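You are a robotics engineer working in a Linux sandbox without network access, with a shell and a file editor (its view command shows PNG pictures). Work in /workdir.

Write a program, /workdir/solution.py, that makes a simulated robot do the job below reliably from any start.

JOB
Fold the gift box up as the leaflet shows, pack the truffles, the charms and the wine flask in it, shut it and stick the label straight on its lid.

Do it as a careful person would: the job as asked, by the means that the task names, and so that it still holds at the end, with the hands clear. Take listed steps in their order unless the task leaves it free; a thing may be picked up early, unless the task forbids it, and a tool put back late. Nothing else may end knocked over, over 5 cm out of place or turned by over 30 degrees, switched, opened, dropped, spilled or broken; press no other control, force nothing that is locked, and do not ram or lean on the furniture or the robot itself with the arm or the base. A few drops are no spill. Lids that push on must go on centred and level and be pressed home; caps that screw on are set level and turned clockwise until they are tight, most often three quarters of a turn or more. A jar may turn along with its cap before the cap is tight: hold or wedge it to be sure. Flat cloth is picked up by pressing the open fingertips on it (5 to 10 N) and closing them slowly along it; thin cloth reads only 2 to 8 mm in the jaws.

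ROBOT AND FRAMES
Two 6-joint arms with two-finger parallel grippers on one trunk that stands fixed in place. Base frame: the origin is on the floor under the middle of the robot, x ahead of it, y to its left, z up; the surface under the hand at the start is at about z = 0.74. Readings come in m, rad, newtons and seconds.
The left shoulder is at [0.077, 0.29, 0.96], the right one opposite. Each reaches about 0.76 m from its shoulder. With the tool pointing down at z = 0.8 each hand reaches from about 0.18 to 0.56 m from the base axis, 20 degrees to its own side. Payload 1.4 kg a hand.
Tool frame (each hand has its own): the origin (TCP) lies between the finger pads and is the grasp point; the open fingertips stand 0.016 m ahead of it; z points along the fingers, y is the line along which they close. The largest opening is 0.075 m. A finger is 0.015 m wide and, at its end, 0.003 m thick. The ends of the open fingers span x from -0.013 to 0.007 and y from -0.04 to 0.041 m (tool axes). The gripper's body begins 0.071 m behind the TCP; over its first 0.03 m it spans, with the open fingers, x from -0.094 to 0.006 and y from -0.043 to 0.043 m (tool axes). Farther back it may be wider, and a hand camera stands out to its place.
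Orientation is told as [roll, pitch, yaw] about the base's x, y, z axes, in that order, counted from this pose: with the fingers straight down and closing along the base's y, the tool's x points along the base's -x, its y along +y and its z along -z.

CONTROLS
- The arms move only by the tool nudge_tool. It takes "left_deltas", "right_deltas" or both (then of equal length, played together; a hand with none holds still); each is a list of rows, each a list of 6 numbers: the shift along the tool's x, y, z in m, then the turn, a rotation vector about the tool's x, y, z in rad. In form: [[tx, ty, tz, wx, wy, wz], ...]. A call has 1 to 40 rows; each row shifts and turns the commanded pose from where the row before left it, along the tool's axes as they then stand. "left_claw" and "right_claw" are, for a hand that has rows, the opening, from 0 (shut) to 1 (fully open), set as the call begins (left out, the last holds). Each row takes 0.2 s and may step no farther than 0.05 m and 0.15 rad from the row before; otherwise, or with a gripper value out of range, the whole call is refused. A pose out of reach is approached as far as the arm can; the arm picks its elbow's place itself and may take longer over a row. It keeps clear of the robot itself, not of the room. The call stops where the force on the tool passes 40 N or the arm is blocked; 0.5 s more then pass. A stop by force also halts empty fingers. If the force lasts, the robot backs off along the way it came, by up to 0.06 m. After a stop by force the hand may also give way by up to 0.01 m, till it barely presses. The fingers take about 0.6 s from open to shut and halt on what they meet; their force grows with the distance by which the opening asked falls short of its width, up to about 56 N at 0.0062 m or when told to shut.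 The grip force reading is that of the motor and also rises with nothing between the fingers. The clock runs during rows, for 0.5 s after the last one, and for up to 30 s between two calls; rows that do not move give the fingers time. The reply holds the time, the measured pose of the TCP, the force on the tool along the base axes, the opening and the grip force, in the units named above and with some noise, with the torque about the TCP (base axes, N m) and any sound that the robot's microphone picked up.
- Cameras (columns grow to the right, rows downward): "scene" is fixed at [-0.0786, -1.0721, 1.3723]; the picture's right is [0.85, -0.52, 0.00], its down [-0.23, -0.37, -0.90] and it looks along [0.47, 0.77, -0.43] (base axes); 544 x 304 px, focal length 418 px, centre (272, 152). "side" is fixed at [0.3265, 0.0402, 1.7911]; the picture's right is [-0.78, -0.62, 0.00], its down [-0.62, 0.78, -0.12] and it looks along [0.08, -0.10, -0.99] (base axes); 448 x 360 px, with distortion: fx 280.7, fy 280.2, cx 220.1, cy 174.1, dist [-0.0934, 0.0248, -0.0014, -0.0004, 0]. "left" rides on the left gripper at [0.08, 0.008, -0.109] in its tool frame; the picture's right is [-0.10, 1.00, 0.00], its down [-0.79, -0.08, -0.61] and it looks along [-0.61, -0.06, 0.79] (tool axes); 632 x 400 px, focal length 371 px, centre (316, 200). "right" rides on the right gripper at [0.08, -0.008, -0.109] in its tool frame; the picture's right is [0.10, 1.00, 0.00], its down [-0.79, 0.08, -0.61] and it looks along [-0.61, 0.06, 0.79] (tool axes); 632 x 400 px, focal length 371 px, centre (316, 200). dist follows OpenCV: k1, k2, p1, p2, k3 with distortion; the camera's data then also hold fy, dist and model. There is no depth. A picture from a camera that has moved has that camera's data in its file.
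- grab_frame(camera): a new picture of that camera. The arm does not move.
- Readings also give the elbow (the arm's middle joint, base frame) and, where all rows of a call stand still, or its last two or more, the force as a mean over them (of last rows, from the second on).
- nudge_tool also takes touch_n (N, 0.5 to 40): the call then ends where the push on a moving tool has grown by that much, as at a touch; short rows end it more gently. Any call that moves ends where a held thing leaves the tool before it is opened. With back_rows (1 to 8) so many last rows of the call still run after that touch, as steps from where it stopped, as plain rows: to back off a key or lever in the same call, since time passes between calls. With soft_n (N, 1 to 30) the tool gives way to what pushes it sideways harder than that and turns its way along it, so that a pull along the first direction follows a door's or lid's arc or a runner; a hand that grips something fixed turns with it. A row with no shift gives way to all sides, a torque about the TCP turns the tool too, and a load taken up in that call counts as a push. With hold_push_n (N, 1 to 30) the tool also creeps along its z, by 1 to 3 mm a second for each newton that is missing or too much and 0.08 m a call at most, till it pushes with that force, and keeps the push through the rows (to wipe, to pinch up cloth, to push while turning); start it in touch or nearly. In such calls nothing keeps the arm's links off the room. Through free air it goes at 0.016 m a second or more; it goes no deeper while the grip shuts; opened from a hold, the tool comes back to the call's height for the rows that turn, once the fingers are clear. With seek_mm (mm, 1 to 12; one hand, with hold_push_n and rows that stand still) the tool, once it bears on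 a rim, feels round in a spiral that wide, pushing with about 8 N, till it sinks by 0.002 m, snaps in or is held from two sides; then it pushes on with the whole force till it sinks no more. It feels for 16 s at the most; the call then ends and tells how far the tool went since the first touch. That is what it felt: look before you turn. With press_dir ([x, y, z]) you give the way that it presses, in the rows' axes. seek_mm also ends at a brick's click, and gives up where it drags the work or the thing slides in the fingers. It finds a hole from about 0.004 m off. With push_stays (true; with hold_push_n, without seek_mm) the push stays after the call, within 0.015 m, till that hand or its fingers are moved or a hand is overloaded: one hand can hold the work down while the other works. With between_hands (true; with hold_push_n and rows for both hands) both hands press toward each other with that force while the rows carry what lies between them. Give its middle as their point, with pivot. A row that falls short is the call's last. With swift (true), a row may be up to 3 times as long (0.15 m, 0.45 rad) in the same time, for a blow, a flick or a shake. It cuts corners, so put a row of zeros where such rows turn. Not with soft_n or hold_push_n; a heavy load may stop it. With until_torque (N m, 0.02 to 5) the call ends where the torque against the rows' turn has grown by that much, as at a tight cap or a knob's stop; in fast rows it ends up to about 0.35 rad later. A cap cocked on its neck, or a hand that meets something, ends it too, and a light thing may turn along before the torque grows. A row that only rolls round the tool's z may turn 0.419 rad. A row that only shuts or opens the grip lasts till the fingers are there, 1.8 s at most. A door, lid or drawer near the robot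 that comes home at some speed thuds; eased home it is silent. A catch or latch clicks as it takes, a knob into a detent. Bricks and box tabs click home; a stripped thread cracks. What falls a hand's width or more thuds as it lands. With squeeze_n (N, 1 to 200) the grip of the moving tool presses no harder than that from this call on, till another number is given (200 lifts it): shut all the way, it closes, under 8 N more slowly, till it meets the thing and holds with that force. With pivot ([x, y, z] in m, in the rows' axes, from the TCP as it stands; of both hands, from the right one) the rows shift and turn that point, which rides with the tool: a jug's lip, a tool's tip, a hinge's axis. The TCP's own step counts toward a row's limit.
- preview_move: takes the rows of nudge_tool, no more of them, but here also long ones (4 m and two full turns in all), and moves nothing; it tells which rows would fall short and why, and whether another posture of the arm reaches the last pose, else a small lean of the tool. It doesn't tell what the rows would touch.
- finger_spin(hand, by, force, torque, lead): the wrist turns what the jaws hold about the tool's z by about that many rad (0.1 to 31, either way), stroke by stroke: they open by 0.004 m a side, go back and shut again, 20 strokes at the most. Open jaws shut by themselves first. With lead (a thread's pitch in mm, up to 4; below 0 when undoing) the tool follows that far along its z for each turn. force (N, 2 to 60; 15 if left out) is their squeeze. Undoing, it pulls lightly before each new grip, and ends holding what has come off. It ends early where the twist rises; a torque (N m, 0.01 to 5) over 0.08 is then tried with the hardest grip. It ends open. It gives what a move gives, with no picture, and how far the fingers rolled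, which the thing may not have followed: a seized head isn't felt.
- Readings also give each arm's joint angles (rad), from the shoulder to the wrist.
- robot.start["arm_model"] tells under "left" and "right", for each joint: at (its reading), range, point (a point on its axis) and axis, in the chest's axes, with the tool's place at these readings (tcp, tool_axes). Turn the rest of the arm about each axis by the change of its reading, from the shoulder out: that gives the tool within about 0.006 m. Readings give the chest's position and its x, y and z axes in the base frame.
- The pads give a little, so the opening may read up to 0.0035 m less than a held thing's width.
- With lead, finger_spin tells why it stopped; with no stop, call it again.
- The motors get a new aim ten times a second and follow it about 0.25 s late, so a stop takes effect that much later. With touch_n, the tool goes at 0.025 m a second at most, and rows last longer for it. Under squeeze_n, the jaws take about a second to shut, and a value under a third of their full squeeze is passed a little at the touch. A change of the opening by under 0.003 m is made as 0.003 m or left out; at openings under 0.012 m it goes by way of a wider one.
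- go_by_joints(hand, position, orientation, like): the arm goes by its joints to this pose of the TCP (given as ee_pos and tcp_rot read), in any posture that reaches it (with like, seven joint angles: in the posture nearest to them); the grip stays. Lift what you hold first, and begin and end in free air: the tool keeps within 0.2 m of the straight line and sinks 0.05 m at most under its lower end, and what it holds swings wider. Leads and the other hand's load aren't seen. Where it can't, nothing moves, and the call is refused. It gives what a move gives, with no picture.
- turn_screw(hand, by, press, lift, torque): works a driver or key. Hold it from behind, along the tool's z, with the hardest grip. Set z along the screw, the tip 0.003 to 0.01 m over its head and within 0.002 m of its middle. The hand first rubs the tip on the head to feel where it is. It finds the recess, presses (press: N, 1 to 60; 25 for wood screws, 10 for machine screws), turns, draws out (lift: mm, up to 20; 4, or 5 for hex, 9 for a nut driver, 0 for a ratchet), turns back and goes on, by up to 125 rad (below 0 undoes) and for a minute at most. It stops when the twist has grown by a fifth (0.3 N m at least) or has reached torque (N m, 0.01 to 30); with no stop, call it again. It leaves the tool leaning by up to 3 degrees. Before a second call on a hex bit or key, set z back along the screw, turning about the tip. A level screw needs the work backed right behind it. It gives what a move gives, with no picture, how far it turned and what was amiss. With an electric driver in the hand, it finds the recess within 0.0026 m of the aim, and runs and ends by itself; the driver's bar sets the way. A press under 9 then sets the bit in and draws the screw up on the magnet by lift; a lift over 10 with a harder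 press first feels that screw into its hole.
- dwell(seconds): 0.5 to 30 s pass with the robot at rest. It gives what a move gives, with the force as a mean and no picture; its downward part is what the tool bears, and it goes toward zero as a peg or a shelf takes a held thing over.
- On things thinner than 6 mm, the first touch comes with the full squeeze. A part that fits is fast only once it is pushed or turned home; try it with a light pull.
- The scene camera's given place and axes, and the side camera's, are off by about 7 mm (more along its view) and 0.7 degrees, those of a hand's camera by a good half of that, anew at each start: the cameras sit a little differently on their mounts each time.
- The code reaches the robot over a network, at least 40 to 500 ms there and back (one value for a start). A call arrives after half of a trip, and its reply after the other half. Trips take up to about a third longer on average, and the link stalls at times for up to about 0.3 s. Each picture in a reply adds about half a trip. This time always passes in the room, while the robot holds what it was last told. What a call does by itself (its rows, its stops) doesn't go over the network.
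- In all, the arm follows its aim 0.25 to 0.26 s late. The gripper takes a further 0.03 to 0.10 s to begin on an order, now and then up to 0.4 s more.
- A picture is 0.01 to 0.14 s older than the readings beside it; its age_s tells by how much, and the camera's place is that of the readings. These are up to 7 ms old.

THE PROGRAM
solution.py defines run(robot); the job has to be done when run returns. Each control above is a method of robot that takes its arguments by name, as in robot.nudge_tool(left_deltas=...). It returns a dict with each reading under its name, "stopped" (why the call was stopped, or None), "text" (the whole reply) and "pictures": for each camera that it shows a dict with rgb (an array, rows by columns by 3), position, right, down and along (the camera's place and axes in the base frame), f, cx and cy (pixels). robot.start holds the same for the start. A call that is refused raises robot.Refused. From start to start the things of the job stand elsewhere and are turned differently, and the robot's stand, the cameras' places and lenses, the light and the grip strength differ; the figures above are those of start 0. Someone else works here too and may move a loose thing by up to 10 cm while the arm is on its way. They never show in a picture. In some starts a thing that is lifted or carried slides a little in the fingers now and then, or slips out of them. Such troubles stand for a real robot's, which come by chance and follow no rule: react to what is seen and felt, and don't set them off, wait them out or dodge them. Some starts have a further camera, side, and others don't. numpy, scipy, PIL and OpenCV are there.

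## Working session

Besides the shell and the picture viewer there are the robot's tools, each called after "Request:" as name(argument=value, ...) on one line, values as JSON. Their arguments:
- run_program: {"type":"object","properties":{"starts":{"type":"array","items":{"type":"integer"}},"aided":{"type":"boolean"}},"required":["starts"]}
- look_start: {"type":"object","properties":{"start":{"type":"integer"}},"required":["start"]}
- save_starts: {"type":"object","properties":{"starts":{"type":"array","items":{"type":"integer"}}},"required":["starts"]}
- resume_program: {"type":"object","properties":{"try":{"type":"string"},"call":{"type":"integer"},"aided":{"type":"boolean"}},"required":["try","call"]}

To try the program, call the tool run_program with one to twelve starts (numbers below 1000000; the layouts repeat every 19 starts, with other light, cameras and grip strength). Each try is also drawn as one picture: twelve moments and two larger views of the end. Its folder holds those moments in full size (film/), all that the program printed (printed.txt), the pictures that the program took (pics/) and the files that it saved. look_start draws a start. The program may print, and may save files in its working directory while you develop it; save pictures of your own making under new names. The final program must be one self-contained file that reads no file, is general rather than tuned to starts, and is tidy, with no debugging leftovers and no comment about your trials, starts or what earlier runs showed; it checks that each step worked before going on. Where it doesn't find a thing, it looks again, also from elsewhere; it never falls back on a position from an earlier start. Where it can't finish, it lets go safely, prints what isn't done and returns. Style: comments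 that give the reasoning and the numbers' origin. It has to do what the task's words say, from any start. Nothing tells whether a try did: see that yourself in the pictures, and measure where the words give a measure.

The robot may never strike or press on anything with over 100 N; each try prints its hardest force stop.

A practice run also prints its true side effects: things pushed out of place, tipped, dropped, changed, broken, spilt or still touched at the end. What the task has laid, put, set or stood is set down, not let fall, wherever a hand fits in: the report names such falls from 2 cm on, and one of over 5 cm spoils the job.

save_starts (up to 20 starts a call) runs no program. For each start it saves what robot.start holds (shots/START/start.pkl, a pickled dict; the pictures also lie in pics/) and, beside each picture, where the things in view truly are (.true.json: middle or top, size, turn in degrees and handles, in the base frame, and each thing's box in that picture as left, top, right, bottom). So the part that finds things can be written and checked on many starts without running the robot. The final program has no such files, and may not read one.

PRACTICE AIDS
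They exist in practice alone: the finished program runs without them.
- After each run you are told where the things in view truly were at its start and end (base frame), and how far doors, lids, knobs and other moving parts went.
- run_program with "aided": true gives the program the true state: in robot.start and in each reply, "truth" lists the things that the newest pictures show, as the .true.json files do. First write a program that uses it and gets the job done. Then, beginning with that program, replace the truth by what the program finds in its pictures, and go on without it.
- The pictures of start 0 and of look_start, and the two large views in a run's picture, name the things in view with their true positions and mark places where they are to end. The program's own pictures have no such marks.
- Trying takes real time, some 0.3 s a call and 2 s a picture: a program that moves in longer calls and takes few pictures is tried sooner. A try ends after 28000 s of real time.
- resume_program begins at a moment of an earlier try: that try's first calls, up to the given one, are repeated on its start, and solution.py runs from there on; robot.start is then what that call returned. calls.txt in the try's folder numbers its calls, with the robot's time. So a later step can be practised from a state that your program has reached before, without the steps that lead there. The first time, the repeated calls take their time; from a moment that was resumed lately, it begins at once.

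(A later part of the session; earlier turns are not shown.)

Request:
run_program(starts=[325,326,327,328,329,330,331,332,333,334,335,336])

```text
start 325: the program ran to its end; ended at 911 s after 417 calls; force stops 1, the hardest at 40 N; side effects: none; picture: runs/171_start325/film.png
truly, at the start (base frame, m): gift box middle [0.384, 0.037, 0.741], turned -110.0 degrees; truffles middle [0.471, 0.39, 0.753], turned -82.0 degrees; gift box inside top [0.387, 0.036, 0.743], turned -110.0 degrees; charms middle [0.387, 0.378, 0.753], turned -82.0 degrees; wine flask middle [0.555, 0.403, 0.755], turned 8.0 degrees; label middle [0.399, -0.316, 0.815], turned -74.0 degrees; door lever middle [0.089, 0.672, 1.021], turned to -0.0 degrees (shut 0.0, open 40.0); label feeder middle [0.441, -0.304, 0.777], turned -74.0 degrees; gift box right inner wall middle [0.312, -0.156, 0.741], turned to 0.0 degrees (shut 90.0, open 0.0); gift box right wall top middle [0.325, -0.12, 0.741], turned to 0.0 degrees (shut 90.0, open 0.0); gift tray middle [0.471, 0.39, 0.746], turned -82.0 degrees; gift box right outer wall middle [0.339, -0.084, 0.741], turned to -0.0 degrees (shut 90.0, open 0.0); gift box right back ear middle [0.428, -0.102, 0.741], turned to 0.0 degrees (shut 90.0, open 0.0); gift box right lid wing middle [0.517, -0.128, 0.741], turned to 0.0 degrees (shut 90.0, open 0.0); gift box right front ear middle [0.259, -0.039, 0.741], turned to -0.0 degrees (shut 90.0, open 0.0); gift box left front ear middle [0.339, 0.177, 0.741], turned to -0.0 degrees (shut 90.0, open 0.0)
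truly, at the end (base frame, m): gift box middle [0.331, 0.003, 0.741], turned -80.0 degrees; truffles middle [0.33, 0.011, 0.751], turned -80.0 degrees; gift box inside top [0.335, 0.004, 0.743], turned -80.0 degrees; charms middle [0.332, 0.004, 0.768], turned -80.0 degrees; wine flask middle [0.334, 0.006, 0.786], turned 10.0 degrees; label middle [0.334, -0.016, 0.812], turned -81.0 degrees; label feeder middle [0.441, -0.304, 0.777], turned -74.0 degrees; gift box left wall top middle [0.315, 0.092, 0.812], turned to 91.9 degrees (shut 90.0, open 0.0); gift tray middle [0.471, 0.39, 0.746], turned -82.0 degrees; gift box left outer wall middle [0.315, 0.095, 0.777], turned to 89.6 degrees (shut 90.0, open 0.0); gift box right wall top middle [0.347, -0.086, 0.812], turned to 93.3 degrees (shut 90.0, open 0.0); gift box left back ear middle [0.345, 0.097, 0.775], turned to 89.5 degrees (shut 90.0, open 0.0); gift box left inner wall middle [0.316, 0.088, 0.777], turned to 87.5 degrees (shut 90.0, open 0.0); gift box left lid wing middle [0.319, 0.084, 0.784], turned to 90.4 degrees (shut 90.0, open 0.0); gift box left front ear middle [0.284, 0.086, 0.776], turned to 89.5 degrees (shut 90.0, open 0.0); gift box right front ear middle [0.316, -0.091, 0.776], turned to 89.5 degrees (shut 90.0, open 0.0)
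truly, parts that move: door lever turns from 0 (shut) to 40 (open) degrees: -0 at the start, -0 to -0 on the way, -0 at the end; gift box right inner wall turns from 90 (shut) to 0 (open) degrees: 0 at the start, -2.9 to 104.4 on the way, 86.2 at the end; gift box right wall top turns from 90 (shut) to 0 (open) degrees: 0 at the start, -3.3 to 99.5 on the way, 93.3 at the end; gift box right outer wall turns from 90 (shut) to 0 (open) degrees: -0 at the start, -7.5 to 90.3 on the way, 89.6 at the end; gift box right back ear turns from 90 (shut) to 0 (open) degrees: 0 at the start, -0.3 to 140.7 on the way, 89.5 at the end; gift box right lid wing turns from 90 (shut) to 0 (open) degrees: 0 at the start, -1.1 to 158.6 on the way, 90.5 at the end; gift box right front ear turns from 90 (shut) to 0 (open) degrees: -0 at the start, -29.5 to 141.7 on the way, 89.5 at the end; gift box left front ear turns from 90 (shut) to 0 (open) degrees: -0 at the start, -29.5 to 146.8 on the way, 89.5 at the end

start 326: the program ran to its end; ended at 963 s after 443 calls; force stops 1, the hardest at 40 N; side effects: none; picture: runs/171_start326/film.png
truly, at the start (base frame, m): gift box middle [0.29, -0.083, 0.741], turned -113.0 degrees; truffles middle [0.336, 0.305, 0.753], turned 82.0 degrees; gift box inside top [0.293, -0.084, 0.743], turned -113.0 degrees; charms middle [0.42, 0.293, 0.753], turned 82.0 degrees; wine flask middle [0.252, 0.317, 0.755], turned 172.0 degrees; label middle [0.331, -0.458, 0.815], turned -71.0 degrees; gift box back wall middle [0.375, -0.118, 0.741], turned to -0.0 degrees (shut 90.0, open 0.0); gift box left back ear middle [0.418, -0.012, 0.741], turned to 0.0 degrees (shut 90.0, open 0.0); gift box left outer wall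 middle [0.34, 0.036, 0.741], turned to -0.0 degrees (shut 90.0, open 0.0); gift box front wall middle [0.205, -0.047, 0.741], turned to 0.0 degrees (shut 90.0, open 0.0); gift box right back ear middle [0.328, -0.224, 0.741], turned to 0.0 degrees (shut 90.0, open 0.0); gift box right outer wall middle [0.24, -0.201, 0.741], turned to -0.0 degrees (shut 90.0, open 0.0); gift box left inner wall middle [0.37, 0.107, 0.741], turned to 0.0 degrees (shut 90.0, open 0.0); gift tray middle [0.336, 0.305, 0.746], turned 82.0 degrees; gift box lid middle [0.458, -0.153, 0.741], turned to -0.0 degrees (shut 90.0, open 0.0); gift box left wall top middle [0.355, 0.072, 0.741], turned to 0.0 degrees (shut 90.0, open 0.0)
truly, at the end (base frame, m): gift box middle [0.363, -0.007, 0.741], turned -70.0 degrees; truffles middle [0.363, -0.002, 0.751], turned 111.0 degrees; gift box inside top [0.367, -0.006, 0.743], turned -70.0 degrees; charms middle [0.363, -0.007, 0.768], turned 111.0 degrees; wine flask middle [0.361, -0.002, 0.786], turned -160.0 degrees; label middle [0.375, -0.026, 0.812], turned -71.0 degrees; gift tray middle [0.336, 0.305, 0.746], turned 82.0 degrees; label feeder middle [0.372, -0.443, 0.777], turned -71.0 degrees; gift box right wall top middle [0.394, -0.092, 0.812], turned to 93.2 degrees (shut 90.0, open 0.0); gift box right front ear middle [0.364, -0.103, 0.776], turned to 89.5 degrees (shut 90.0, open 0.0); gift box left wall top middle [0.332, 0.077, 0.812], turned to 91.5 degrees (shut 90.0, open 0.0); gift box right outer wall middle [0.395, -0.095, 0.777], turned to 89.6 degrees (shut 90.0, open 0.0); gift box left back ear middle [0.361, 0.088, 0.775], turned to 89.5 degrees (shut 90.0, open 0.0); gift box left outer wall middle [0.331,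 0.081, 0.777], turned to 89.6 degrees (shut 90.0, open 0.0); gift box right inner wall middle [0.393, -0.088, 0.777], turned to 86.3 degrees (shut 90.0, open 0.0); gift box left inner wall middle [0.333, 0.074, 0.777], turned to 87.9 degrees (shut 90.0, open 0.0)
truly, parts that move: gift box back wall turns from 90 (shut) to 0 (open) degrees: -0 at the start, -0.1 to 138.7 on the way, 91 at the end; gift box left back ear turns from 90 (shut) to 0 (open) degrees: 0 at the start, 0 to 133.3 on the way, 89.5 at the end; gift box left outer wall turns from 90 (shut) to 0 (open) degrees: -0 at the start, -1.4 to 90.4 on the way, 89.6 at the end; gift box front wall turns from 90 (shut) to 0 (open) degrees: 0 at the start, -41.7 to 148.4 on the way, 89.4 at the end; gift box right back ear turns from 90 (shut) to 0 (open) degrees: 0 at the start, -0.5 to 141 on the way, 89.5 at the end; gift box right outer wall turns from 90 (shut) to 0 (open) degrees: -0 at the start, -3.8 to 90.4 on the way, 89.6 at the end; gift box left inner wall turns from 90 (shut) to 0 (open) degrees: 0 at the start, -0.1 to 108.3 on the way, 87.9 at the end; gift box lid turns from 90 (shut) to 0 (open) degrees: -0 at the start, -35.1 to 91.5 on the way, 91.4 at the end

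start 327: the program ran to its end; ended at 1086 s after 418 calls; force stops 0; side effects: none; picture: runs/171_start327/film.png
truly, at the start (base frame, m): gift box middle [0.351, -0.128, 0.741], turned -65.0 degrees; truffles middle [0.426, 0.174, 0.753], turned -98.0 degrees; gift box inside top [0.355, -0.126, 0.743], turned -65.0 degrees; charms middle [0.342, 0.186, 0.753], turned -98.0 degrees; wine flask middle [0.51, 0.162, 0.755], turned -8.0 degrees; label middle [0.375, -0.527, 0.815], turned -105.0 degrees; gift box right front ear middle [0.318, -0.271, 0.741], turned to -0.0 degrees (shut 90.0, open 0.0); gift box right outer wall middle [0.406, -0.245, 0.741], turned to -0.0 degrees (shut 90.0, open 0.0); gift box front wall middle [0.268, -0.167, 0.741], turned to 0.0 degrees (shut 90.0, open 0.0); gift box right wall top middle [0.422, -0.28, 0.741], turned to 0.0 degrees (shut 90.0, open 0.0); gift box right back ear middle [0.482, -0.194, 0.741], turned to 0.0 degrees (shut 90.0, open 0.0); gift box back wall middle [0.434, -0.089, 0.741], turned to -0.0 degrees (shut 90.0, open 0.0); gift box right inner wall middle [0.439, -0.314, 0.741], turned to 0.0 degrees (shut 90.0, open 0.0); gift box left inner wall middle [0.263, 0.059, 0.741], turned to 0.0 degrees (shut 90.0, open 0.0); gift box left front ear middle [0.22, -0.062, 0.741], turned to -0.0 degrees (shut 90.0, open 0.0); gift box left wall top middle [0.28, 0.024, 0.741], turned to 0.0 degrees (shut 90.0, open 0.0)
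truly, at the end (base frame, m): gift box middle [0.338, -0.068, 0.741], turned -74.0 degrees; truffles middle [0.338, -0.065, 0.751], turned -74.0 degrees; gift box inside top [0.342, -0.067, 0.743], turned -74.0 degrees; charms middle [0.334, -0.066, 0.768], turned -75.0 degrees; wine flask middle [0.337, -0.069, 0.786], turned 15.0 degrees; label middle [0.338, -0.088, 0.812], turned -74.0 degrees; gift box right wall top middle [0.363, -0.155, 0.812], turned to 93.0 degrees (shut 90.0, open 0.0); gift box right front ear middle [0.333, -0.164, 0.776], turned to 89.5 degrees (shut 90.0, open 0.0); gift box right outer wall middle [0.364, -0.158, 0.777], turned to 89.6 degrees (shut 90.0, open 0.0); gift box right inner wall middle [0.362, -0.151, 0.777], turned to 86.4 degrees (shut 90.0, open 0.0); gift box right lid wing middle [0.362, -0.146, 0.784], turned to 92.1 degrees (shut 90.0, open 0.0); gift box right back ear middle [0.392, -0.147, 0.775], turned to 89.5 degrees (shut 90.0, open 0.0); gift tray middle [0.427, 0.178, 0.746], turned -97.0 degrees; label feeder middle [0.417, -0.538, 0.777], turned -105.0 degrees; gift box lid middle [0.339, -0.068, 0.81], turned to 91.5 degrees (shut 90.0, open 0.0); gift box front wall middle [0.284, -0.084, 0.777], turned to 89.4 degrees (shut 90.0, open 0.0)
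truly, parts that move: gift box right front ear turns from 90 (shut) to 0 (open) degrees: -0 at the start, -33.5 to 145.1 on the way, 89.5 at the end; gift box right outer wall turns from 90 (shut) to 0 (open) degrees: -0 at the start, -4.1 to 90.4 on the way, 89.6 at the end; gift box front wall turns from 90 (shut) to 0 (open) degrees: 0 at the start, -50.5 to 148.6 on the way, 89.4 at the end; gift box right wall top turns from 90 (shut) to 0 (open) degrees: 0 at the start, -0.1 to 99.4 on the way, 93 at the end; gift box right back ear turns from 90 (shut) to 0 (open) degrees: 0 at the start, -3 to 143.4 on the way, 89.5 at the end; gift box back wall turns from 90 (shut) to 0 (open) degrees: -0 at the start, -0 to 140.2 on the way, 90.9 at the end; gift box right inner wall turns from 90 (shut) to 0 (open) degrees: 0 at the start, 0 to 105.8 on the way, 86.4 at the end; gift box left inner wall turns from 90 (shut) to 0 (open) degrees: 0 at the start, 0 to 110.7 on the way, 88.4 at the end

start 328: the program ran to its end; ended at 975 s after 413 calls; force stops 0; side effects: none; picture: runs/171_start328/film.png
truly, at the start (base frame, m): gift box middle [0.393, -0.076, 0.741], turned -113.0 degrees; truffles middle [0.376, 0.262, 0.753], turned 86.0 degrees; gift box inside top [0.397, -0.078, 0.743], turned -113.0 degrees; charms middle [0.461, 0.255, 0.753], turned 86.0 degrees; wine flask middle [0.292, 0.268, 0.755], turned 176.0 degrees; label middle [0.369, -0.493, 0.815], turned -62.0 degrees; gift box left front ear middle [0.354, 0.065, 0.741], turned to -0.0 degrees (shut 90.0, open 0.0); gift box right front ear middle [0.265, -0.148, 0.741], turned to -0.0 degrees (shut 90.0, open 0.0); gift tray middle [0.376, 0.262, 0.746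], turned 86.0 degrees; gift box right outer wall middle [0.344, -0.195, 0.741], turned to -0.0 degrees (shut 90.0, open 0.0); gift box right wall top middle [0.329, -0.231, 0.741], turned to 0.0 degrees (shut 90.0, open 0.0); gift box front wall middle [0.308, -0.041, 0.741], turned to 0.0 degrees (shut 90.0, open 0.0); gift box left wall top middle [0.458, 0.079, 0.741], turned to 0.0 degrees (shut 90.0, open 0.0); gift box left outer wall middle [0.443, 0.043, 0.741], turned to -0.0 degrees (shut 90.0, open 0.0); gift box left inner wall middle [0.472, 0.114, 0.741], turned to 0.0 degrees (shut 90.0, open 0.0); gift box right inner wall middle [0.314, -0.267, 0.741], turned to 0.0 degrees (shut 90.0, open 0.0)
truly, at the end (base frame, m): gift box middle [0.361, 0.002, 0.741], turned -70.0 degrees; truffles middle [0.362, 0.01, 0.751], turned 111.0 degrees; gift box inside top [0.364, 0.004, 0.743], turned -70.0 degrees; charms middle [0.362, 0.003, 0.768], turned 111.0 degrees; wine flask middle [0.361, 0.01, 0.786], turned -158.0 degrees; label middle [0.366, -0.016, 0.812], turned -70.0 degrees; gift tray middle [0.376, 0.262, 0.746], turned 86.0 degrees; label feeder middle [0.407, -0.473, 0.777], turned -62.0 degrees; gift box left wall top middle [0.329, 0.087, 0.812], turned to 91.5 degrees (shut 90.0, open 0.0); gift box left back ear middle [0.358, 0.097, 0.775], turned to 89.5 degrees (shut 90.0, open 0.0); gift box left outer wall middle [0.328, 0.09, 0.777], turned to 89.6 degrees (shut 90.0, open 0.0); gift box left lid wing middle [0.334, 0.08, 0.784], turned to 89.7 degrees (shut 90.0, open 0.0); gift box left inner wall middle [0.331, 0.083, 0.777], turned to 87.9 degrees (shut 90.0, open 0.0); gift box right wall top middle [0.392, -0.082, 0.812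], turned to 92.8 degrees (shut 90.0, open 0.0); gift box right front ear middle [0.362, -0.093, 0.776], turned to 89.5 degrees (shut 90.0, open 0.0); gift box left front ear middle [0.3, 0.076, 0.776], turned to 89.5 degrees (shut 90.0, open 0.0)
truly, parts that move: gift box left front ear turns from 90 (shut) to 0 (open) degrees: -0 at the start, -45 to 144.1 on the way, 89.5 at the end; gift box right front ear turns from 90 (shut) to 0 (open) degrees: -0 at the start, -45 to 145.3 on the way, 89.5 at the end; gift box right outer wall turns from 90 (shut) to 0 (open) degrees: -0 at the start, -3.9 to 90.4 on the way, 89.6 at the end; gift box right wall top turns from 90 (shut) to 0 (open) degrees: 0 at the start, 0 to 99.6 on the way, 92.8 at the end; gift box front wall turns from 90 (shut) to 0 (open) degrees: 0 at the start, -41.2 to 151.4 on the way, 89.4 at the end; gift box left wall top turns from 90 (shut) to 0 (open) degrees: 0 at the start, 0 to 96.5 on the way, 91.5 at the end; gift box left outer wall turns from 90 (shut) to 0 (open) degrees: -0 at the start, -0.7 to 90.4 on the way, 89.6 at the end; gift box left inner wall turns from 90 (shut) to 0 (open) degrees: 0 at the start, 0 to 111.1 on the way, 87.9 at the end

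start 329: the program ran to its end; ended at 964 s after 414 calls; force stops 0; side effects: none; picture: runs/171_start329/film.png
truly, at the start (base frame, m): gift box middle [0.442, -0.018, 0.741], turned -120.0 degrees; truffles middle [0.465, 0.302, 0.753], turned -85.0 degrees; gift box inside top [0.446, -0.02, 0.743], turned -120.0 degrees; charms middle [0.381, 0.294, 0.753], turned -85.0 degrees; wine flask middle [0.55, 0.309, 0.755], turned 5.0 degrees; label middle [0.477, -0.393, 0.815], turned -118.0 degrees; gift box right front ear middle [0.306, -0.072, 0.741], turned to -0.0 degrees (shut 90.0, open 0.0); gift box front wall middle [0.363, 0.028, 0.741], turned to 0.0 degrees (shut 90.0, open 0.0); gift box right outer wall middle [0.377, -0.129, 0.741], turned to -0.0 degrees (shut 90.0, open 0.0); gift box right wall top middle [0.358, -0.163, 0.741], turned to 0.0 degrees (shut 90.0, open 0.0); gift box right inner wall middle [0.339, -0.196, 0.741], turned to 0.0 degrees (shut 90.0, open 0.0); gift box left front ear middle [0.421, 0.127, 0.741], turned to -0.0 degrees (shut 90.0, open 0.0); gift tray middle [0.465, 0.302, 0.746], turned -85.0 degrees; gift box right back ear middle [0.463, -0.163, 0.741], turned to 0.0 degrees (shut 90.0, open 0.0); gift box back wall middle [0.522, -0.064, 0.741], turned to -0.0 degrees (shut 90.0, open 0.0); gift box left wall top middle [0.526, 0.128, 0.741], turned to 0.0 degrees (shut 90.0, open 0.0)
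truly, at the end (base frame, m): gift box middle [0.345, 0.03, 0.741], turned -70.0 degrees; truffles middle [0.34, 0.034, 0.751], turned -70.0 degrees; gift box inside top [0.348, 0.032, 0.743], turned -70.0 degrees; charms middle [0.342, 0.029, 0.768], turned -70.0 degrees; wine flask middle [0.345, 0.032, 0.786], turned 18.0 degrees; label middle [0.35, 0.014, 0.812], turned -70.0 degrees; gift box left wall top middle [0.314, 0.115, 0.812], turned to 91.3 degrees (shut 90.0, open 0.0); gift tray middle [0.465, 0.302, 0.746], turned -85.0 degrees; gift box left back ear middle [0.343, 0.126, 0.775], turned to 89.5 degrees (shut 90.0, open 0.0); gift box left outer wall middle [0.313, 0.118, 0.777], turned to 89.6 degrees (shut 90.0, open 0.0); gift box left lid wing middle [0.319, 0.108, 0.784], turned to 90.4 degrees (shut 90.0, open 0.0); gift box left inner wall middle [0.316, 0.112, 0.777], turned to 88.1 degrees (shut 90.0, open 0.0); gift box left front ear middle [0.285, 0.105, 0.776], turned to 89.5 degrees (shut 90.0, open 0.0); label feeder middle [0.515, -0.413, 0.777], turned -118.0 degrees; gift box right wall top middle [0.375, -0.055, 0.812], turned to 92.8 degrees (shut 90.0, open 0.0); gift box right front ear middle [0.345, -0.065, 0.776], turned to 89.5 degrees (shut 90.0, open 0.0)
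truly, parts that move: gift box right front ear turns from 90 (shut) to 0 (open) degrees: -0 at the start, -28.9 to 145.5 on the way, 89.5 at the end; gift box front wall turns from 90 (shut) to 0 (open) degrees: 0 at the start, -45.3 to 147.5 on the way, 89.4 at the end; gift box right outer wall turns from 90 (shut) to 0 (open) degrees: -0 at the start, -2.9 to 90.4 on the way, 89.6 at the end; gift box right wall top turns from 90 (shut) to 0 (open) degrees: 0 at the start, -0.1 to 98.6 on the way, 92.8 at the end; gift box right inner wall turns from 90 (shut) to 0 (open) degrees: 0 at the start, -0.1 to 108 on the way, 86.6 at the end; gift box left front ear turns from 90 (shut) to 0 (open) degrees: -0 at the start, -28.9 to 149.7 on the way, 89.5 at the end; gift box right back ear turns from 90 (shut) to 0 (open) degrees: 0 at the start, -1.2 to 142.1 on the way, 89.5 at the end; gift box back wall turns from 90 (shut) to 0 (open) degrees: -0 at the start, -0.1 to 139.3 on the way, 91 at the end

start 330: the program ran to its end; ended at 965 s after 415 calls; force stops 0; side effects: none; picture: runs/171_start330/film.png
truly, at the start (base frame, m): gift box middle [0.383, 0.024, 0.741], turned -70.0 degrees; truffles middle [0.388, 0.352, 0.753], turned 74.0 degrees; gift box inside top [0.387, 0.026, 0.743], turned -70.0 degrees; charms middle [0.47, 0.328, 0.753], turned 74.0 degrees; wine flask middle [0.307, 0.376, 0.755], turned 164.0 degrees; label middle [0.395, -0.358, 0.815], turned -105.0 degrees; gift tray middle [0.388, 0.352, 0.746], turned 74.0 degrees; gift box front wall middle [0.297, -0.007, 0.741], turned to 0.0 degrees (shut 90.0, open 0.0); gift box right front ear middle [0.338, -0.115, 0.741], turned to -0.0 degrees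 (shut 90.0, open 0.0); gift box left inner wall middle [0.313, 0.218, 0.741], turned to 0.0 degrees (shut 90.0, open 0.0); gift box left wall top middle [0.326, 0.182, 0.741], turned to 0.0 degrees (shut 90.0, open 0.0); gift box left front ear middle [0.259, 0.101, 0.741], turned to -0.0 degrees (shut 90.0, open 0.0); gift box right outer wall middle [0.428, -0.097, 0.741], turned to -0.0 degrees (shut 90.0, open 0.0); gift box left outer wall middle [0.339, 0.146, 0.741], turned to -0.0 degrees (shut 90.0, open 0.0); gift box left back ear middle [0.429, 0.164, 0.741], turned to 0.0 degrees (shut 90.0, open 0.0); gift box right wall top middle [0.441, -0.133, 0.741], turned to 0.0 degrees (shut 90.0, open 0.0)
truly, at the end (base frame, m): gift box middle [0.341, 0.004, 0.741], turned -80.0 degrees; truffles middle [0.343, 0.01, 0.751], turned -80.0 degrees; gift box inside top [0.345, 0.005, 0.743], turned -80.0 degrees; charms middle [0.34, 0.004, 0.768], turned 100.0 degrees; wine flask middle [0.339, 0.003, 0.786], turned 10.0 degrees; label middle [0.343, -0.014, 0.812], turned -80.0 degrees; label feeder middle [0.437, -0.369, 0.777], turned -105.0 degrees; gift tray middle [0.388, 0.352, 0.746], turned 74.0 degrees; gift box left wall top middle [0.324, 0.093, 0.812], turned to 91.8 degrees (shut 90.0, open 0.0); gift box right wall top middle [0.357, -0.085, 0.812], turned to 93.1 degrees (shut 90.0, open 0.0); gift box left outer wall middle [0.324, 0.096, 0.777], turned to 89.6 degrees (shut 90.0, open 0.0); gift box left back ear middle [0.355, 0.098, 0.775], turned to 89.5 degrees (shut 90.0, open 0.0); gift box left inner wall middle [0.325, 0.089, 0.777], turned to 87.6 degrees (shut 90.0, open 0.0); gift box left lid wing middle [0.328, 0.085, 0.784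], turned to 90.6 degrees (shut 90.0, open 0.0); gift box left front ear middle [0.293, 0.087, 0.776], turned to 89.5 degrees (shut 90.0, open 0.0); gift box right outer wall middle [0.358, -0.088, 0.777], turned to 89.6 degrees (shut 90.0, open 0.0)
truly, parts that move: gift box front wall turns from 90 (shut) to 0 (open) degrees: 0 at the start, -42.5 to 145.9 on the way, 89.4 at the end; gift box right front ear turns from 90 (shut) to 0 (open) degrees: -0 at the start, -21.1 to 142.4 on the way, 89.5 at the end; gift box left inner wall turns from 90 (shut) to 0 (open) degrees: 0 at the start, 0 to 110.9 on the way, 87.6 at the end; gift box left wall top turns from 90 (shut) to 0 (open) degrees: 0 at the start, 0 to 94.5 on the way, 91.8 at the end; gift box left front ear turns from 90 (shut) to 0 (open) degrees: -0 at the start, -21.1 to 146 on the way, 89.5 at the end; gift box right outer wall turns from 90 (shut) to 0 (open) degrees: -0 at the start, -4 to 90.4 on the way, 89.6 at the end; gift box left outer wall turns from 90 (shut) to 0 (open) degrees: -0 at the start, -0.8 to 90.4 on the way, 89.6 at the end; gift box left back ear turns from 90 (shut) to 0 (open) degrees: 0 at the start, 0 to 127.9 on the way, 89.5 at the end

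start 331: the program ran to its end; ended at 919 s after 403 calls; force stops 0; side effects: none; picture: runs/171_start331/film.png
truly, at the start (base frame, m): gift box middle [0.369, -0.037, 0.741], turned -59.0 degrees; truffles middle [0.466, 0.289, 0.753], turned -86.0 degrees; gift box inside top [0.373, -0.035, 0.743], turned -59.0 degrees; charms middle [0.381, 0.283, 0.753], turned -86.0 degrees; wine flask middle [0.551, 0.294, 0.755], turned 4.0 degrees; label middle [0.464, -0.389, 0.815], turned -124.0 degrees; gift box front wall middle [0.29, -0.083, 0.741], turned to 0.0 degrees (shut 90.0, open 0.0); gift box right front ear middle [0.35, -0.182, 0.741], turned to -0.0 degrees (shut 90.0, open 0.0); gift box left inner wall middle [0.264, 0.141, 0.741], turned to 0.0 degrees (shut 90.0, open 0.0); gift box left wall top middle [0.284, 0.108, 0.741], turned to -0.0 degrees (shut 90.0, open 0.0); gift box left back ear middle [0.389, 0.109, 0.741], turned to 0.0 degrees (shut 90.0, open 0.0); gift box right outer wall middle [0.435, -0.148, 0.741], turned to -0.0 degrees (shut 90.0, open 0.0); gift box left outer wall middle [0.304, 0.075, 0.741], turned to -0.0 degrees (shut 90.0, open 0.0); gift box left front ear middle [0.233, 0.017, 0.741], turned to -0.0 degrees (shut 90.0, open 0.0); gift box left lid wing middle [0.471, 0.149, 0.741], turned to 0.0 degrees (shut 90.0, open 0.0); gift tray middle [0.466, 0.289, 0.746], turned -86.0 degrees
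truly, at the end (base frame, m): gift box middle [0.336, 0.006, 0.741], turned -82.0 degrees; truffles middle [0.335, 0.014, 0.751], turned -82.0 degrees; gift box inside top [0.34, 0.007, 0.743], turned -82.0 degrees; wine flask middle [0.334, 0.01, 0.786], turned 8.0 degrees; label middle [0.338, -0.009, 0.812], turned -83.0 degrees; gift tray middle [0.467, 0.289, 0.746], turned -86.0 degrees; gift box left wall top middle [0.323, 0.096, 0.812], turned to 91.4 degrees (shut 90.0, open 0.0); label feeder middle [0.5, -0.412, 0.777], turned -124.0 degrees; gift box right wall top middle [0.348, -0.083, 0.812], turned to 92.9 degrees (shut 90.0, open 0.0); gift box left outer wall middle [0.323, 0.099, 0.777], turned to 89.6 degrees (shut 90.0, open 0.0); gift box left back ear middle [0.354, 0.1, 0.775], turned to 89.5 degrees (shut 90.0, open 0.0); gift box right outer wall middle [0.348, -0.086, 0.777], turned to 89.6 degrees (shut 90.0, open 0.0); gift box left inner wall middle [0.324, 0.092, 0.777], turned to 88.0 degrees (shut 90.0, open 0.0); gift box left lid wing middle [0.326, 0.088, 0.784], turned to 90.0 degrees (shut 90.0, open 0.0); gift box left front ear middle [0.292, 0.091, 0.776], turned to 89.5 degrees (shut 90.0, open 0.0); gift box right inner wall middle [0.347, -0.079, 0.777], turned to 86.5 degrees (shut 90.0, open 0.0)
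truly, parts that move: gift box front wall turns from 90 (shut) to 0 (open) degrees: 0 at the start, -47.1 to 145.9 on the way, 89.4 at the end; gift box right front ear turns from 90 (shut) to 0 (open) degrees: -0 at the start, -21 to 142.2 on the way, 89.5 at the end; gift box left inner wall turns from 90 (shut) to 0 (open) degrees: 0 at the start, 0 to 111.2 on the way, 88 at the end; gift box left wall top turns from 90 (shut) to 0 (open) degrees: -0 at the start, -0.1 to 94.8 on the way, 91.4 at the end; gift box left back ear turns from 90 (shut) to 0 (open) degrees: 0 at the start, 0 to 130 on the way, 89.5 at the end; gift box right outer wall turns from 90 (shut) to 0 (open) degrees: -0 at the start, -4 to 90.4 on the way, 89.6 at the end; gift box left outer wall turns from 90 (shut) to 0 (open) degrees: -0 at the start, -1.6 to 90.4 on the way, 89.6 at the end; gift box left front ear turns from 90 (shut) to 0 (open) degrees: -0 at the start, -21 to 149 on the way, 89.5 at the end

start 332: the program ran to its end; ended at 971 s after 411 calls; force stops 1, the hardest at 40 N; side effects: none; picture: runs/171_start332/film.png
truly, at the start (base frame, m): gift box middle [0.432, -0.109, 0.741], turned -71.0 degrees; truffles middle [0.419, 0.245, 0.753], turned -94.0 degrees; gift box inside top [0.436, -0.108, 0.743], turned -71.0 degrees; charms middle [0.335, 0.251, 0.753], turned -94.0 degrees; wine flask middle [0.504, 0.239, 0.755], turned -4.0 degrees; label middle [0.365, -0.444, 0.815], turned -109.0 degrees; gift box left inner wall middle [0.364, 0.085, 0.741], turned to 0.0 degrees (shut 90.0, open 0.0); gift box left wall top middle [0.377, 0.049, 0.741], turned to 0.0 degrees (shut 90.0, open 0.0); gift box left outer wall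 middle [0.39, 0.013, 0.741], turned to -0.0 degrees (shut 90.0, open 0.0); gift box left front ear middle [0.309, -0.03, 0.741], turned to -0.0 degrees (shut 90.0, open 0.0); gift tray middle [0.419, 0.245, 0.746], turned -94.0 degrees; gift box front wall middle [0.345, -0.139, 0.741], turned to 0.0 degrees (shut 90.0, open 0.0); gift box left back ear middle [0.48, 0.029, 0.741], turned to 0.0 degrees (shut 90.0, open 0.0); gift box right front ear middle [0.384, -0.248, 0.741], turned to -0.0 degrees (shut 90.0, open 0.0); gift box left lid wing middle [0.568, 0.053, 0.741], turned to 0.0 degrees (shut 90.0, open 0.0); gift box right outer wall middle [0.475, -0.231, 0.741], turned to -0.0 degrees (shut 90.0, open 0.0)
truly, at the end (base frame, m): gift box middle [0.338, 0.002, 0.741], turned -82.0 degrees; truffles middle [0.34, 0.005, 0.751], turned -82.0 degrees; gift box inside top [0.342, 0.002, 0.743], turned -82.0 degrees; wine flask middle [0.339, -0.001, 0.786], turned 7.0 degrees; label middle [0.341, -0.015, 0.812], turned -83.0 degrees; gift tray middle [0.419, 0.245, 0.746], turned -94.0 degrees; label feeder middle [0.406, -0.458, 0.777], turned -109.0 degrees; gift box left wall top middle [0.326, 0.091, 0.812], turned to 91.5 degrees (shut 90.0, open 0.0); gift box right wall top middle [0.351, -0.088, 0.812], turned to 93.1 degrees (shut 90.0, open 0.0); gift box left outer wall middle [0.325, 0.094, 0.777], turned to 89.6 degrees (shut 90.0, open 0.0); gift box right outer wall middle [0.351, -0.091, 0.777], turned to 89.6 degrees (shut 90.0, open 0.0); gift box left back ear middle [0.356, 0.095, 0.775], turned to 89.5 degrees (shut 90.0, open 0.0); gift box left inner wall middle [0.326, 0.087, 0.777], turned to 87.9 degrees (shut 90.0, open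 0.0); gift box left lid wing middle [0.329, 0.083, 0.784], turned to 90.9 degrees (shut 90.0, open 0.0); gift box left front ear middle [0.294, 0.086, 0.776], turned to 89.5 degrees (shut 90.0, open 0.0); gift box right inner wall middle [0.35, -0.084, 0.777], turned to 86.3 degrees (shut 90.0, open 0.0)
truly, parts that move: gift box left inner wall turns from 90 (shut) to 0 (open) degrees: 0 at the start, 0 to 110.1 on the way, 87.9 at the end; gift box left wall top turns from 90 (shut) to 0 (open) degrees: 0 at the start, 0 to 96.4 on the way, 91.5 at the end; gift box left outer wall turns from 90 (shut) to 0 (open) degrees: -0 at the start, -0.8 to 90.4 on the way, 89.6 at the end; gift box left front ear turns from 90 (shut) to 0 (open) degrees: -0 at the start, -27.9 to 149.1 on the way, 89.5 at the end; gift box front wall turns from 90 (shut) to 0 (open) degrees: 0 at the start, -53.4 to 147.3 on the way, 89.4 at the end; gift box left back ear turns from 90 (shut) to 0 (open) degrees: 0 at the start, 0 to 133.7 on the way, 89.5 at the end; gift box right front ear turns from 90 (shut) to 0 (open) degrees: -0 at the start, -27.9 to 143.1 on the way, 89.5 at the end; gift box left lid wing turns from 90 (shut) to 0 (open) degrees: 0 at the start, -1.4 to 158.5 on the way, 90.9 at the end

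start 333: the program ran to its end; ended at 968 s after 420 calls; force stops 0; side effects: none; picture: runs/171_start333/film.png
truly, at the start (base frame, m): gift box middle [0.268, -0.057, 0.741], turned -101.0 degrees; truffles middle [0.369, 0.296, 0.753], turned -98.0 degrees; gift box inside top [0.272, -0.057, 0.743], turned -101.0 degrees; charms middle [0.285, 0.308, 0.753], turned -98.0 degrees; wine flask middle [0.453, 0.283, 0.755], turned -8.0 degrees; label middle [0.305, -0.456, 0.815], turned -85.0 degrees; gift box left inner wall middle [0.309, 0.146, 0.741], turned to 0.0 degrees (shut 90.0, open 0.0); gift box left wall top middle [0.301, 0.108, 0.741], turned to 0.0 degrees (shut 90.0, open 0.0); gift tray middle [0.369, 0.296, 0.746], turned -98.0 degrees; gift box left outer wall middle [0.294, 0.07, 0.741], turned to -0.0 degrees (shut 90.0, open 0.0); gift box left back ear middle [0.38, 0.039, 0.741], turned to 0.0 degrees (shut 90.0, open 0.0); gift box back wall middle [0.359, -0.075, 0.741], turned to -0.0 degrees (shut 90.0, open 0.0); gift box front wall middle [0.178, -0.039, 0.741], turned to 0.0 degrees (shut 90.0, open 0.0); gift box right outer wall middle [0.243, -0.183, 0.741], turned to -0.0 degrees (shut 90.0, open 0.0); gift box left front ear middle [0.202, 0.074, 0.741], turned to -0.0 degrees (shut 90.0, open 0.0); gift box right back ear middle [0.335, -0.187, 0.741], turned to 0.0 degrees (shut 90.0, open 0.0)
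truly, at the end (base frame, m): gift box middle [0.363, 0.007, 0.741], turned -69.0 degrees; truffles middle [0.363, 0.013, 0.751], turned -69.0 degrees; gift box inside top [0.366, 0.009, 0.743], turned -69.0 degrees; charms middle [0.362, 0.007, 0.768], turned -70.0 degrees; label middle [0.37, -0.012, 0.812], turned -70.0 degrees; gift tray middle [0.369, 0.296, 0.746], turned -98.0 degrees; label feeder middle [0.348, -0.453, 0.777], turned -85.0 degrees; gift box left wall top middle [0.33, 0.091, 0.812], turned to 91.6 degrees (shut 90.0, open 0.0); gift box left back ear middle [0.359, 0.102, 0.775], turned to 89.5 degrees (shut 90.0, open 0.0); gift box left outer wall middle [0.329, 0.094, 0.777], turned to 89.6 degrees (shut 90.0, open 0.0); gift box left lid wing middle [0.335, 0.085, 0.784], turned to 89.2 degrees (shut 90.0, open 0.0); gift box left inner wall middle [0.332, 0.088, 0.777], turned to 87.8 degrees (shut 90.0, open 0.0); gift box left front ear middle [0.301, 0.08, 0.776], turned to 89.5 degrees (shut 90.0, open 0.0); gift box right front ear middle [0.366, -0.088, 0.776], turned to 89.5 degrees (shut 90.0, open 0.0); gift box right wall top middle [0.395, -0.077, 0.812], turned to 92.9 degrees (shut 90.0, open 0.0); gift box right outer wall middle [0.396, -0.08, 0.777], turned to 89.6 degrees (shut 90.0, open 0.0)
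truly, parts that move: gift box left inner wall turns from 90 (shut) to 0 (open) degrees: 0 at the start, 0 to 111.9 on the way, 87.8 at the end; gift box left wall top turns from 90 (shut) to 0 (open) degrees: 0 at the start, 0 to 94.3 on the way, 91.6 at the end; gift box left outer wall turns from 90 (shut) to 0 (open) degrees: -0 at the start, -0.8 to 90.4 on the way, 89.6 at the end; gift box left back ear turns from 90 (shut) to 0 (open) degrees: 0 at the start, 0 to 129.1 on the way, 89.5 at the end; gift box back wall turns from 90 (shut) to 0 (open) degrees: -0 at the start, -0.1 to 138.7 on the way, 90.9 at the end; gift box front wall turns from 90 (shut) to 0 (open) degrees: 0 at the start, -41.8 to 147.1 on the way, 89.4 at the end; gift box right outer wall turns from 90 (shut) to 0 (open) degrees: -0 at the start, -4 to 90.4 on the way, 89.6 at the end; gift box left front ear turns from 90 (shut) to 0 (open) degrees: -0 at the start, -24.2 to 146 on the way, 89.5 at the end

start 334: the program ran to its end; ended at 1241 s after 491 calls; force stops 0; side effects: none; picture: runs/171_start334/film.png
truly, at the start (base frame, m): gift box middle [0.414, -0.035, 0.741], turned -122.0 degrees; truffles middle [0.423, 0.36, 0.753], turned -98.0 degrees; gift box inside top [0.418, -0.037, 0.743], turned -122.0 degrees; charms middle [0.339, 0.372, 0.753], turned -98.0 degrees; wine flask middle [0.507, 0.347, 0.755], turned -8.0 degrees; label middle [0.447, -0.317, 0.815], turned -121.0 degrees; door lever middle [0.039, 0.622, 1.021], turned to -0.0 degrees (shut 0.0, open 40.0); label feeder middle [0.484, -0.339, 0.777], turned -121.0 degrees; gift box right inner wall middle [0.307, -0.21, 0.741], turned to 0.0 degrees (shut 90.0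, open 0.0); gift tray middle [0.423, 0.36, 0.746], turned -98.0 degrees; gift box right wall top middle [0.327, -0.178, 0.741], turned to 0.0 degrees (shut 90.0, open 0.0); gift box right back ear middle [0.431, -0.18, 0.741], turned to 0.0 degrees (shut 90.0, open 0.0); gift box right outer wall middle [0.347, -0.144, 0.741], turned to -0.0 degrees (shut 90.0, open 0.0); gift box right lid wing middle [0.513, -0.222, 0.741], turned to 0.0 degrees (shut 90.0, open 0.0); gift box right front ear middle [0.277, -0.085, 0.741], turned to -0.0 degrees (shut 90.0, open 0.0); gift box back wall middle [0.493, -0.083, 0.741], turned to -0.0 degrees (shut 90.0, open 0.0)
truly, at the end (base frame, m): gift box middle [0.337, 0.0, 0.741], turned -81.0 degrees; truffles middle [0.343, 0.015, 0.751], turned -84.0 degrees; gift box inside top [0.341, 0.0, 0.743], turned -81.0 degrees; charms middle [0.336, -0.001, 0.768], turned 99.0 degrees; wine flask middle [0.333, 0.003, 0.786], turned 9.0 degrees; label middle [0.337, -0.019, 0.812], turned -81.0 degrees; gift tray middle [0.423, 0.359, 0.746], turned -98.0 degrees; label feeder middle [0.483, -0.339, 0.777], turned -121.0 degrees; gift box left wall top middle [0.323, 0.089, 0.813], turned to 88.1 degrees (shut 90.0, open 0.0); gift box right wall top middle [0.351, -0.089, 0.812], turned to 92.3 degrees (shut 90.0, open 0.0); gift box left outer wall middle [0.322, 0.092, 0.777], turned to 89.6 degrees (shut 90.0, open 0.0); gift box left back ear middle [0.353, 0.093, 0.775], turned to 89.5 degrees (shut 90.0, open 0.0); gift box right front ear middle [0.32, -0.094, 0.776], turned to 89.5 degrees (shut 90.0, open 0.0); gift box left inner wall middle [0.323, 0.085, 0.778], turned to 91.4 degrees (shut 90.0, open 0.0);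 gift box right outer wall middle [0.351, -0.093, 0.777], turned to 89.6 degrees (shut 90.0, open 0.0); gift box left lid wing middle [0.326, 0.078, 0.784], turned to 95.7 degrees (shut 90.0, open 0.0)
truly, parts that move: door lever turns from 0 (shut) to 40 (open) degrees: -0 at the start, -0 to -0 on the way, -0 at the end; gift box right inner wall turns from 90 (shut) to 0 (open) degrees: 0 at the start, -2.3 to 106.8 on the way, 87.1 at the end; gift box right wall top turns from 90 (shut) to 0 (open) degrees: 0 at the start, -2.6 to 99.6 on the way, 92.3 at the end; gift box right back ear turns from 90 (shut) to 0 (open) degrees: 0 at the start, -0.4 to 143.6 on the way, 89.5 at the end; gift box right outer wall turns from 90 (shut) to 0 (open) degrees: -0 at the start, -7 to 90.4 on the way, 89.6 at the end; gift box right lid wing turns from 90 (shut) to 0 (open) degrees: 0 at the start, -1.5 to 158.3 on the way, 91 at the end; gift box right front ear turns from 90 (shut) to 0 (open) degrees: -0 at the start, -32.5 to 144.2 on the way, 89.5 at the end; gift box back wall turns from 90 (shut) to 0 (open) degrees: -0 at the start, -0.1 to 138.9 on the way, 90.9 at the end

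start 335: the program ran to its end; ended at 1098 s after 454 calls; force stops 0; side effects: none; picture: runs/171_start335/film.png
truly, at the start (base frame, m): gift box middle [0.28, -0.095, 0.741], turned -105.0 degrees; truffles middle [0.367, 0.269, 0.753], turned -90.0 degrees; gift box inside top [0.284, -0.096, 0.743], turned -105.0 degrees; charms middle [0.282, 0.27, 0.753], turned -90.0 degrees; wine flask middle [0.452, 0.269, 0.755], turned 0.0 degrees; label middle [0.372, -0.445, 0.815], turned -73.0 degrees; gift box back wall middle [0.369, -0.118, 0.741], turned to -0.0 degrees (shut 90.0, open 0.0); gift tray middle [0.367, 0.269, 0.746], turned -90.0 degrees; gift box left inner wall middle [0.332, 0.105, 0.741], turned to 0.0 degrees (shut 90.0, open 0.0); gift box right back ear middle [0.338, -0.229, 0.741], turned to 0.0 degrees (shut 90.0, open 0.0); gift box right outer wall middle [0.247, -0.219, 0.741], turned to -0.0 degrees (shut 90.0, open 0.0); gift box front wall middle [0.191, -0.071, 0.741], turned to 0.0 degrees (shut 90.0, open 0.0); gift box left wall top middle [0.323, 0.068, 0.741], turned to 0.0 degrees (shut 90.0, open 0.0); gift box right wall top middle [0.237, -0.257, 0.741], turned to 0.0 degrees (shut 90.0, open 0.0); gift box lid middle [0.456, -0.141, 0.741], turned to -0.0 degrees (shut 90.0, open 0.0); gift box right front ear middle [0.163, -0.183, 0.741], turned to -0.0 degrees (shut 90.0, open 0.0)
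truly, at the end (base frame, m): gift box middle [0.374, -0.005, 0.741], turned -71.0 degrees; truffles middle [0.374, 0.002, 0.751], turned -72.0 degrees; gift box inside top [0.378, -0.004, 0.743], turned -71.0 degrees; charms middle [0.375, -0.006, 0.768], turned -72.0 degrees; wine flask middle [0.376, -0.002, 0.786], turned 19.0 degrees; label middle [0.374, -0.024, 0.812], turned -72.0 degrees; gift tray middle [0.367, 0.269, 0.746], turned -90.0 degrees; label feeder middle [0.413, -0.432, 0.777], turned -73.0 degrees; gift box left wall top middle [0.345, 0.08, 0.812], turned to 91.3 degrees (shut 90.0, open 0.0); gift box right wall top middle [0.403, -0.091, 0.812], turned to 93.0 degrees (shut 90.0, open 0.0); gift box right front ear middle [0.373, -0.101, 0.776], turned to 89.5 degrees (shut 90.0, open 0.0); gift box left outer wall middle [0.344, 0.083, 0.777], turned to 89.6 degrees (shut 90.0, open 0.0); gift box left back ear middle [0.374, 0.09, 0.775], turned to 89.5 degrees (shut 90.0, open 0.0); gift box left inner wall middle [0.346, 0.077, 0.777], turned to 88.1 degrees (shut 90.0, open 0.0); gift box left lid wing middle [0.35, 0.072, 0.784], turned to 92.6 degrees (shut 90.0, open 0.0); gift box right outer wall middle [0.404, -0.094, 0.777], turned to 89.6 degrees (shut 90.0, open 0.0)
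truly, parts that move: gift box back wall turns from 90 (shut) to 0 (open) degrees: -0 at the start, -0.1 to 139.2 on the way, 90.9 at the end; gift box left inner wall turns from 90 (shut) to 0 (open) degrees: 0 at the start, 0 to 111.8 on the way, 88.1 at the end; gift box right back ear turns from 90 (shut) to 0 (open) degrees: 0 at the start, -0.8 to 143.1 on the way, 89.5 at the end; gift box right outer wall turns from 90 (shut) to 0 (open) degrees: -0 at the start, -4.3 to 90.4 on the way, 89.6 at the end; gift box front wall turns from 90 (shut) to 0 (open) degrees: 0 at the start, -44.6 to 149.2 on the way, 89.4 at the end; gift box left wall top turns from 90 (shut) to 0 (open) degrees: 0 at the start, 0 to 96.5 on the way, 91.3 at the end; gift box right wall top turns from 90 (shut) to 0 (open) degrees: 0 at the start, -0.1 to 99.4 on the way, 93 at the end; gift box lid turns from 90 (shut) to 0 (open) degrees: -0 at the start, -36.7 to 91.5 on the way, 91.5 at the end

start 336: the program ran to its end; ended at 966 s after 419 calls; force stops 0; side effects: none; picture: runs/171_start336/film.png
truly, at the start (base frame, m): gift box middle [0.362, -0.05, 0.741], turned -108.0 degrees; truffles middle [0.423, 0.322, 0.753], turned -73.0 degrees; gift box inside top [0.366, -0.051, 0.743], turned -108.0 degrees; charms middle [0.342, 0.297, 0.753], turned -73.0 degrees; wine flask middle [0.505, 0.347, 0.755], turned 17.0 degrees; label middle [0.386, -0.453, 0.815], turned -71.0 degrees; gift box front wall middle [0.275, -0.022, 0.741], turned to 0.0 degrees (shut 90.0, open 0.0); gift box right front ear middle [0.24, -0.132, 0.741], turned to -0.0 degrees (shut 90.0, open 0.0); gift box right outer wall middle [0.322, -0.173, 0.741],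 turned to -0.0 degrees (shut 90.0, open 0.0); gift box right wall top middle [0.311, -0.21, 0.741], turned to 0.0 degrees (shut 90.0, open 0.0); gift box left front ear middle [0.311, 0.087, 0.741], turned to -0.0 degrees (shut 90.0, open 0.0); gift box back wall middle [0.45, -0.078, 0.741], turned to -0.0 degrees (shut 90.0, open 0.0); gift box right inner wall middle [0.299, -0.246, 0.741], turned to 0.0 degrees (shut 90.0, open 0.0); gift box right back ear middle [0.413, -0.188, 0.741], turned to 0.0 degrees (shut 90.0, open 0.0); gift box left outer wall middle [0.401, 0.073, 0.741], turned to -0.0 degrees (shut 90.0, open 0.0); gift box left inner wall middle [0.425, 0.146, 0.741], turned to 0.0 degrees (shut 90.0, open 0.0)
truly, at the end (base frame, m): gift box middle [0.385, 0.022, 0.741], turned -73.0 degrees; truffles middle [0.385, 0.03, 0.751], turned -73.0 degrees; gift box inside top [0.389, 0.023, 0.743], turned -73.0 degrees; charms middle [0.387, 0.023, 0.768], turned -73.0 degrees; wine flask middle [0.384, 0.024, 0.786], turned 16.0 degrees; label middle [0.389, 0.002, 0.812], turned -74.0 degrees; gift tray middle [0.423, 0.322, 0.746], turned -73.0 degrees; label feeder middle [0.427, -0.439, 0.777], turned -71.0 degrees; gift box left wall top middle [0.359, 0.109, 0.812], turned to 91.6 degrees (shut 90.0, open 0.0); gift box left outer wall middle [0.358, 0.112, 0.777], turned to 89.6 degrees (shut 90.0, open 0.0); gift box left back ear middle [0.389, 0.117, 0.775], turned to 89.5 degrees (shut 90.0, open 0.0); gift box left inner wall middle [0.36, 0.105, 0.777], turned to 87.8 degrees (shut 90.0, open 0.0); gift box left lid wing middle [0.364, 0.101, 0.784], turned to 91.3 degrees (shut 90.0, open 0.0); gift box left front ear middle [0.329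, 0.099, 0.776], turned to 89.5 degrees (shut 90.0, open 0.0); gift box right front ear middle [0.381, -0.073, 0.776], turned to 89.5 degrees (shut 90.0, open 0.0); gift box right wall top middle [0.411, -0.064, 0.812], turned to 93.0 degrees (shut 90.0, open 0.0)
truly, parts that move: gift box front wall turns from 90 (shut) to 0 (open) degrees: 0 at the start, -40.8 to 147.3 on the way, 89.4 at the end; gift box right front ear turns from 90 (shut) to 0 (open) degrees: -0 at the start, -26.1 to 138.6 on the way, 89.5 at the end; gift box right outer wall turns from 90 (shut) to 0 (open) degrees: -0 at the start, -3.7 to 90.3 on the way, 89.6 at the end; gift box right wall top turns from 90 (shut) to 0 (open) degrees: 0 at the start, 0 to 99.3 on the way, 93 at the end; gift box left front ear turns from 90 (shut) to 0 (open) degrees: -0 at the start, -26.1 to 147.4 on the way, 89.5 at the end; gift box back wall turns from 90 (shut) to 0 (open) degrees: -0 at the start, -0.1 to 138.3 on the way, 91 at the end; gift box right inner wall turns from 90 (shut) to 0 (open) degrees: 0 at the start, 0 to 107.3 on the way, 86.4 at the end; gift box right back ear turns from 90 (shut) to 0 (open) degrees: 0 at the start, -0.2 to 143.3 on the way, 89.5 at the end
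```

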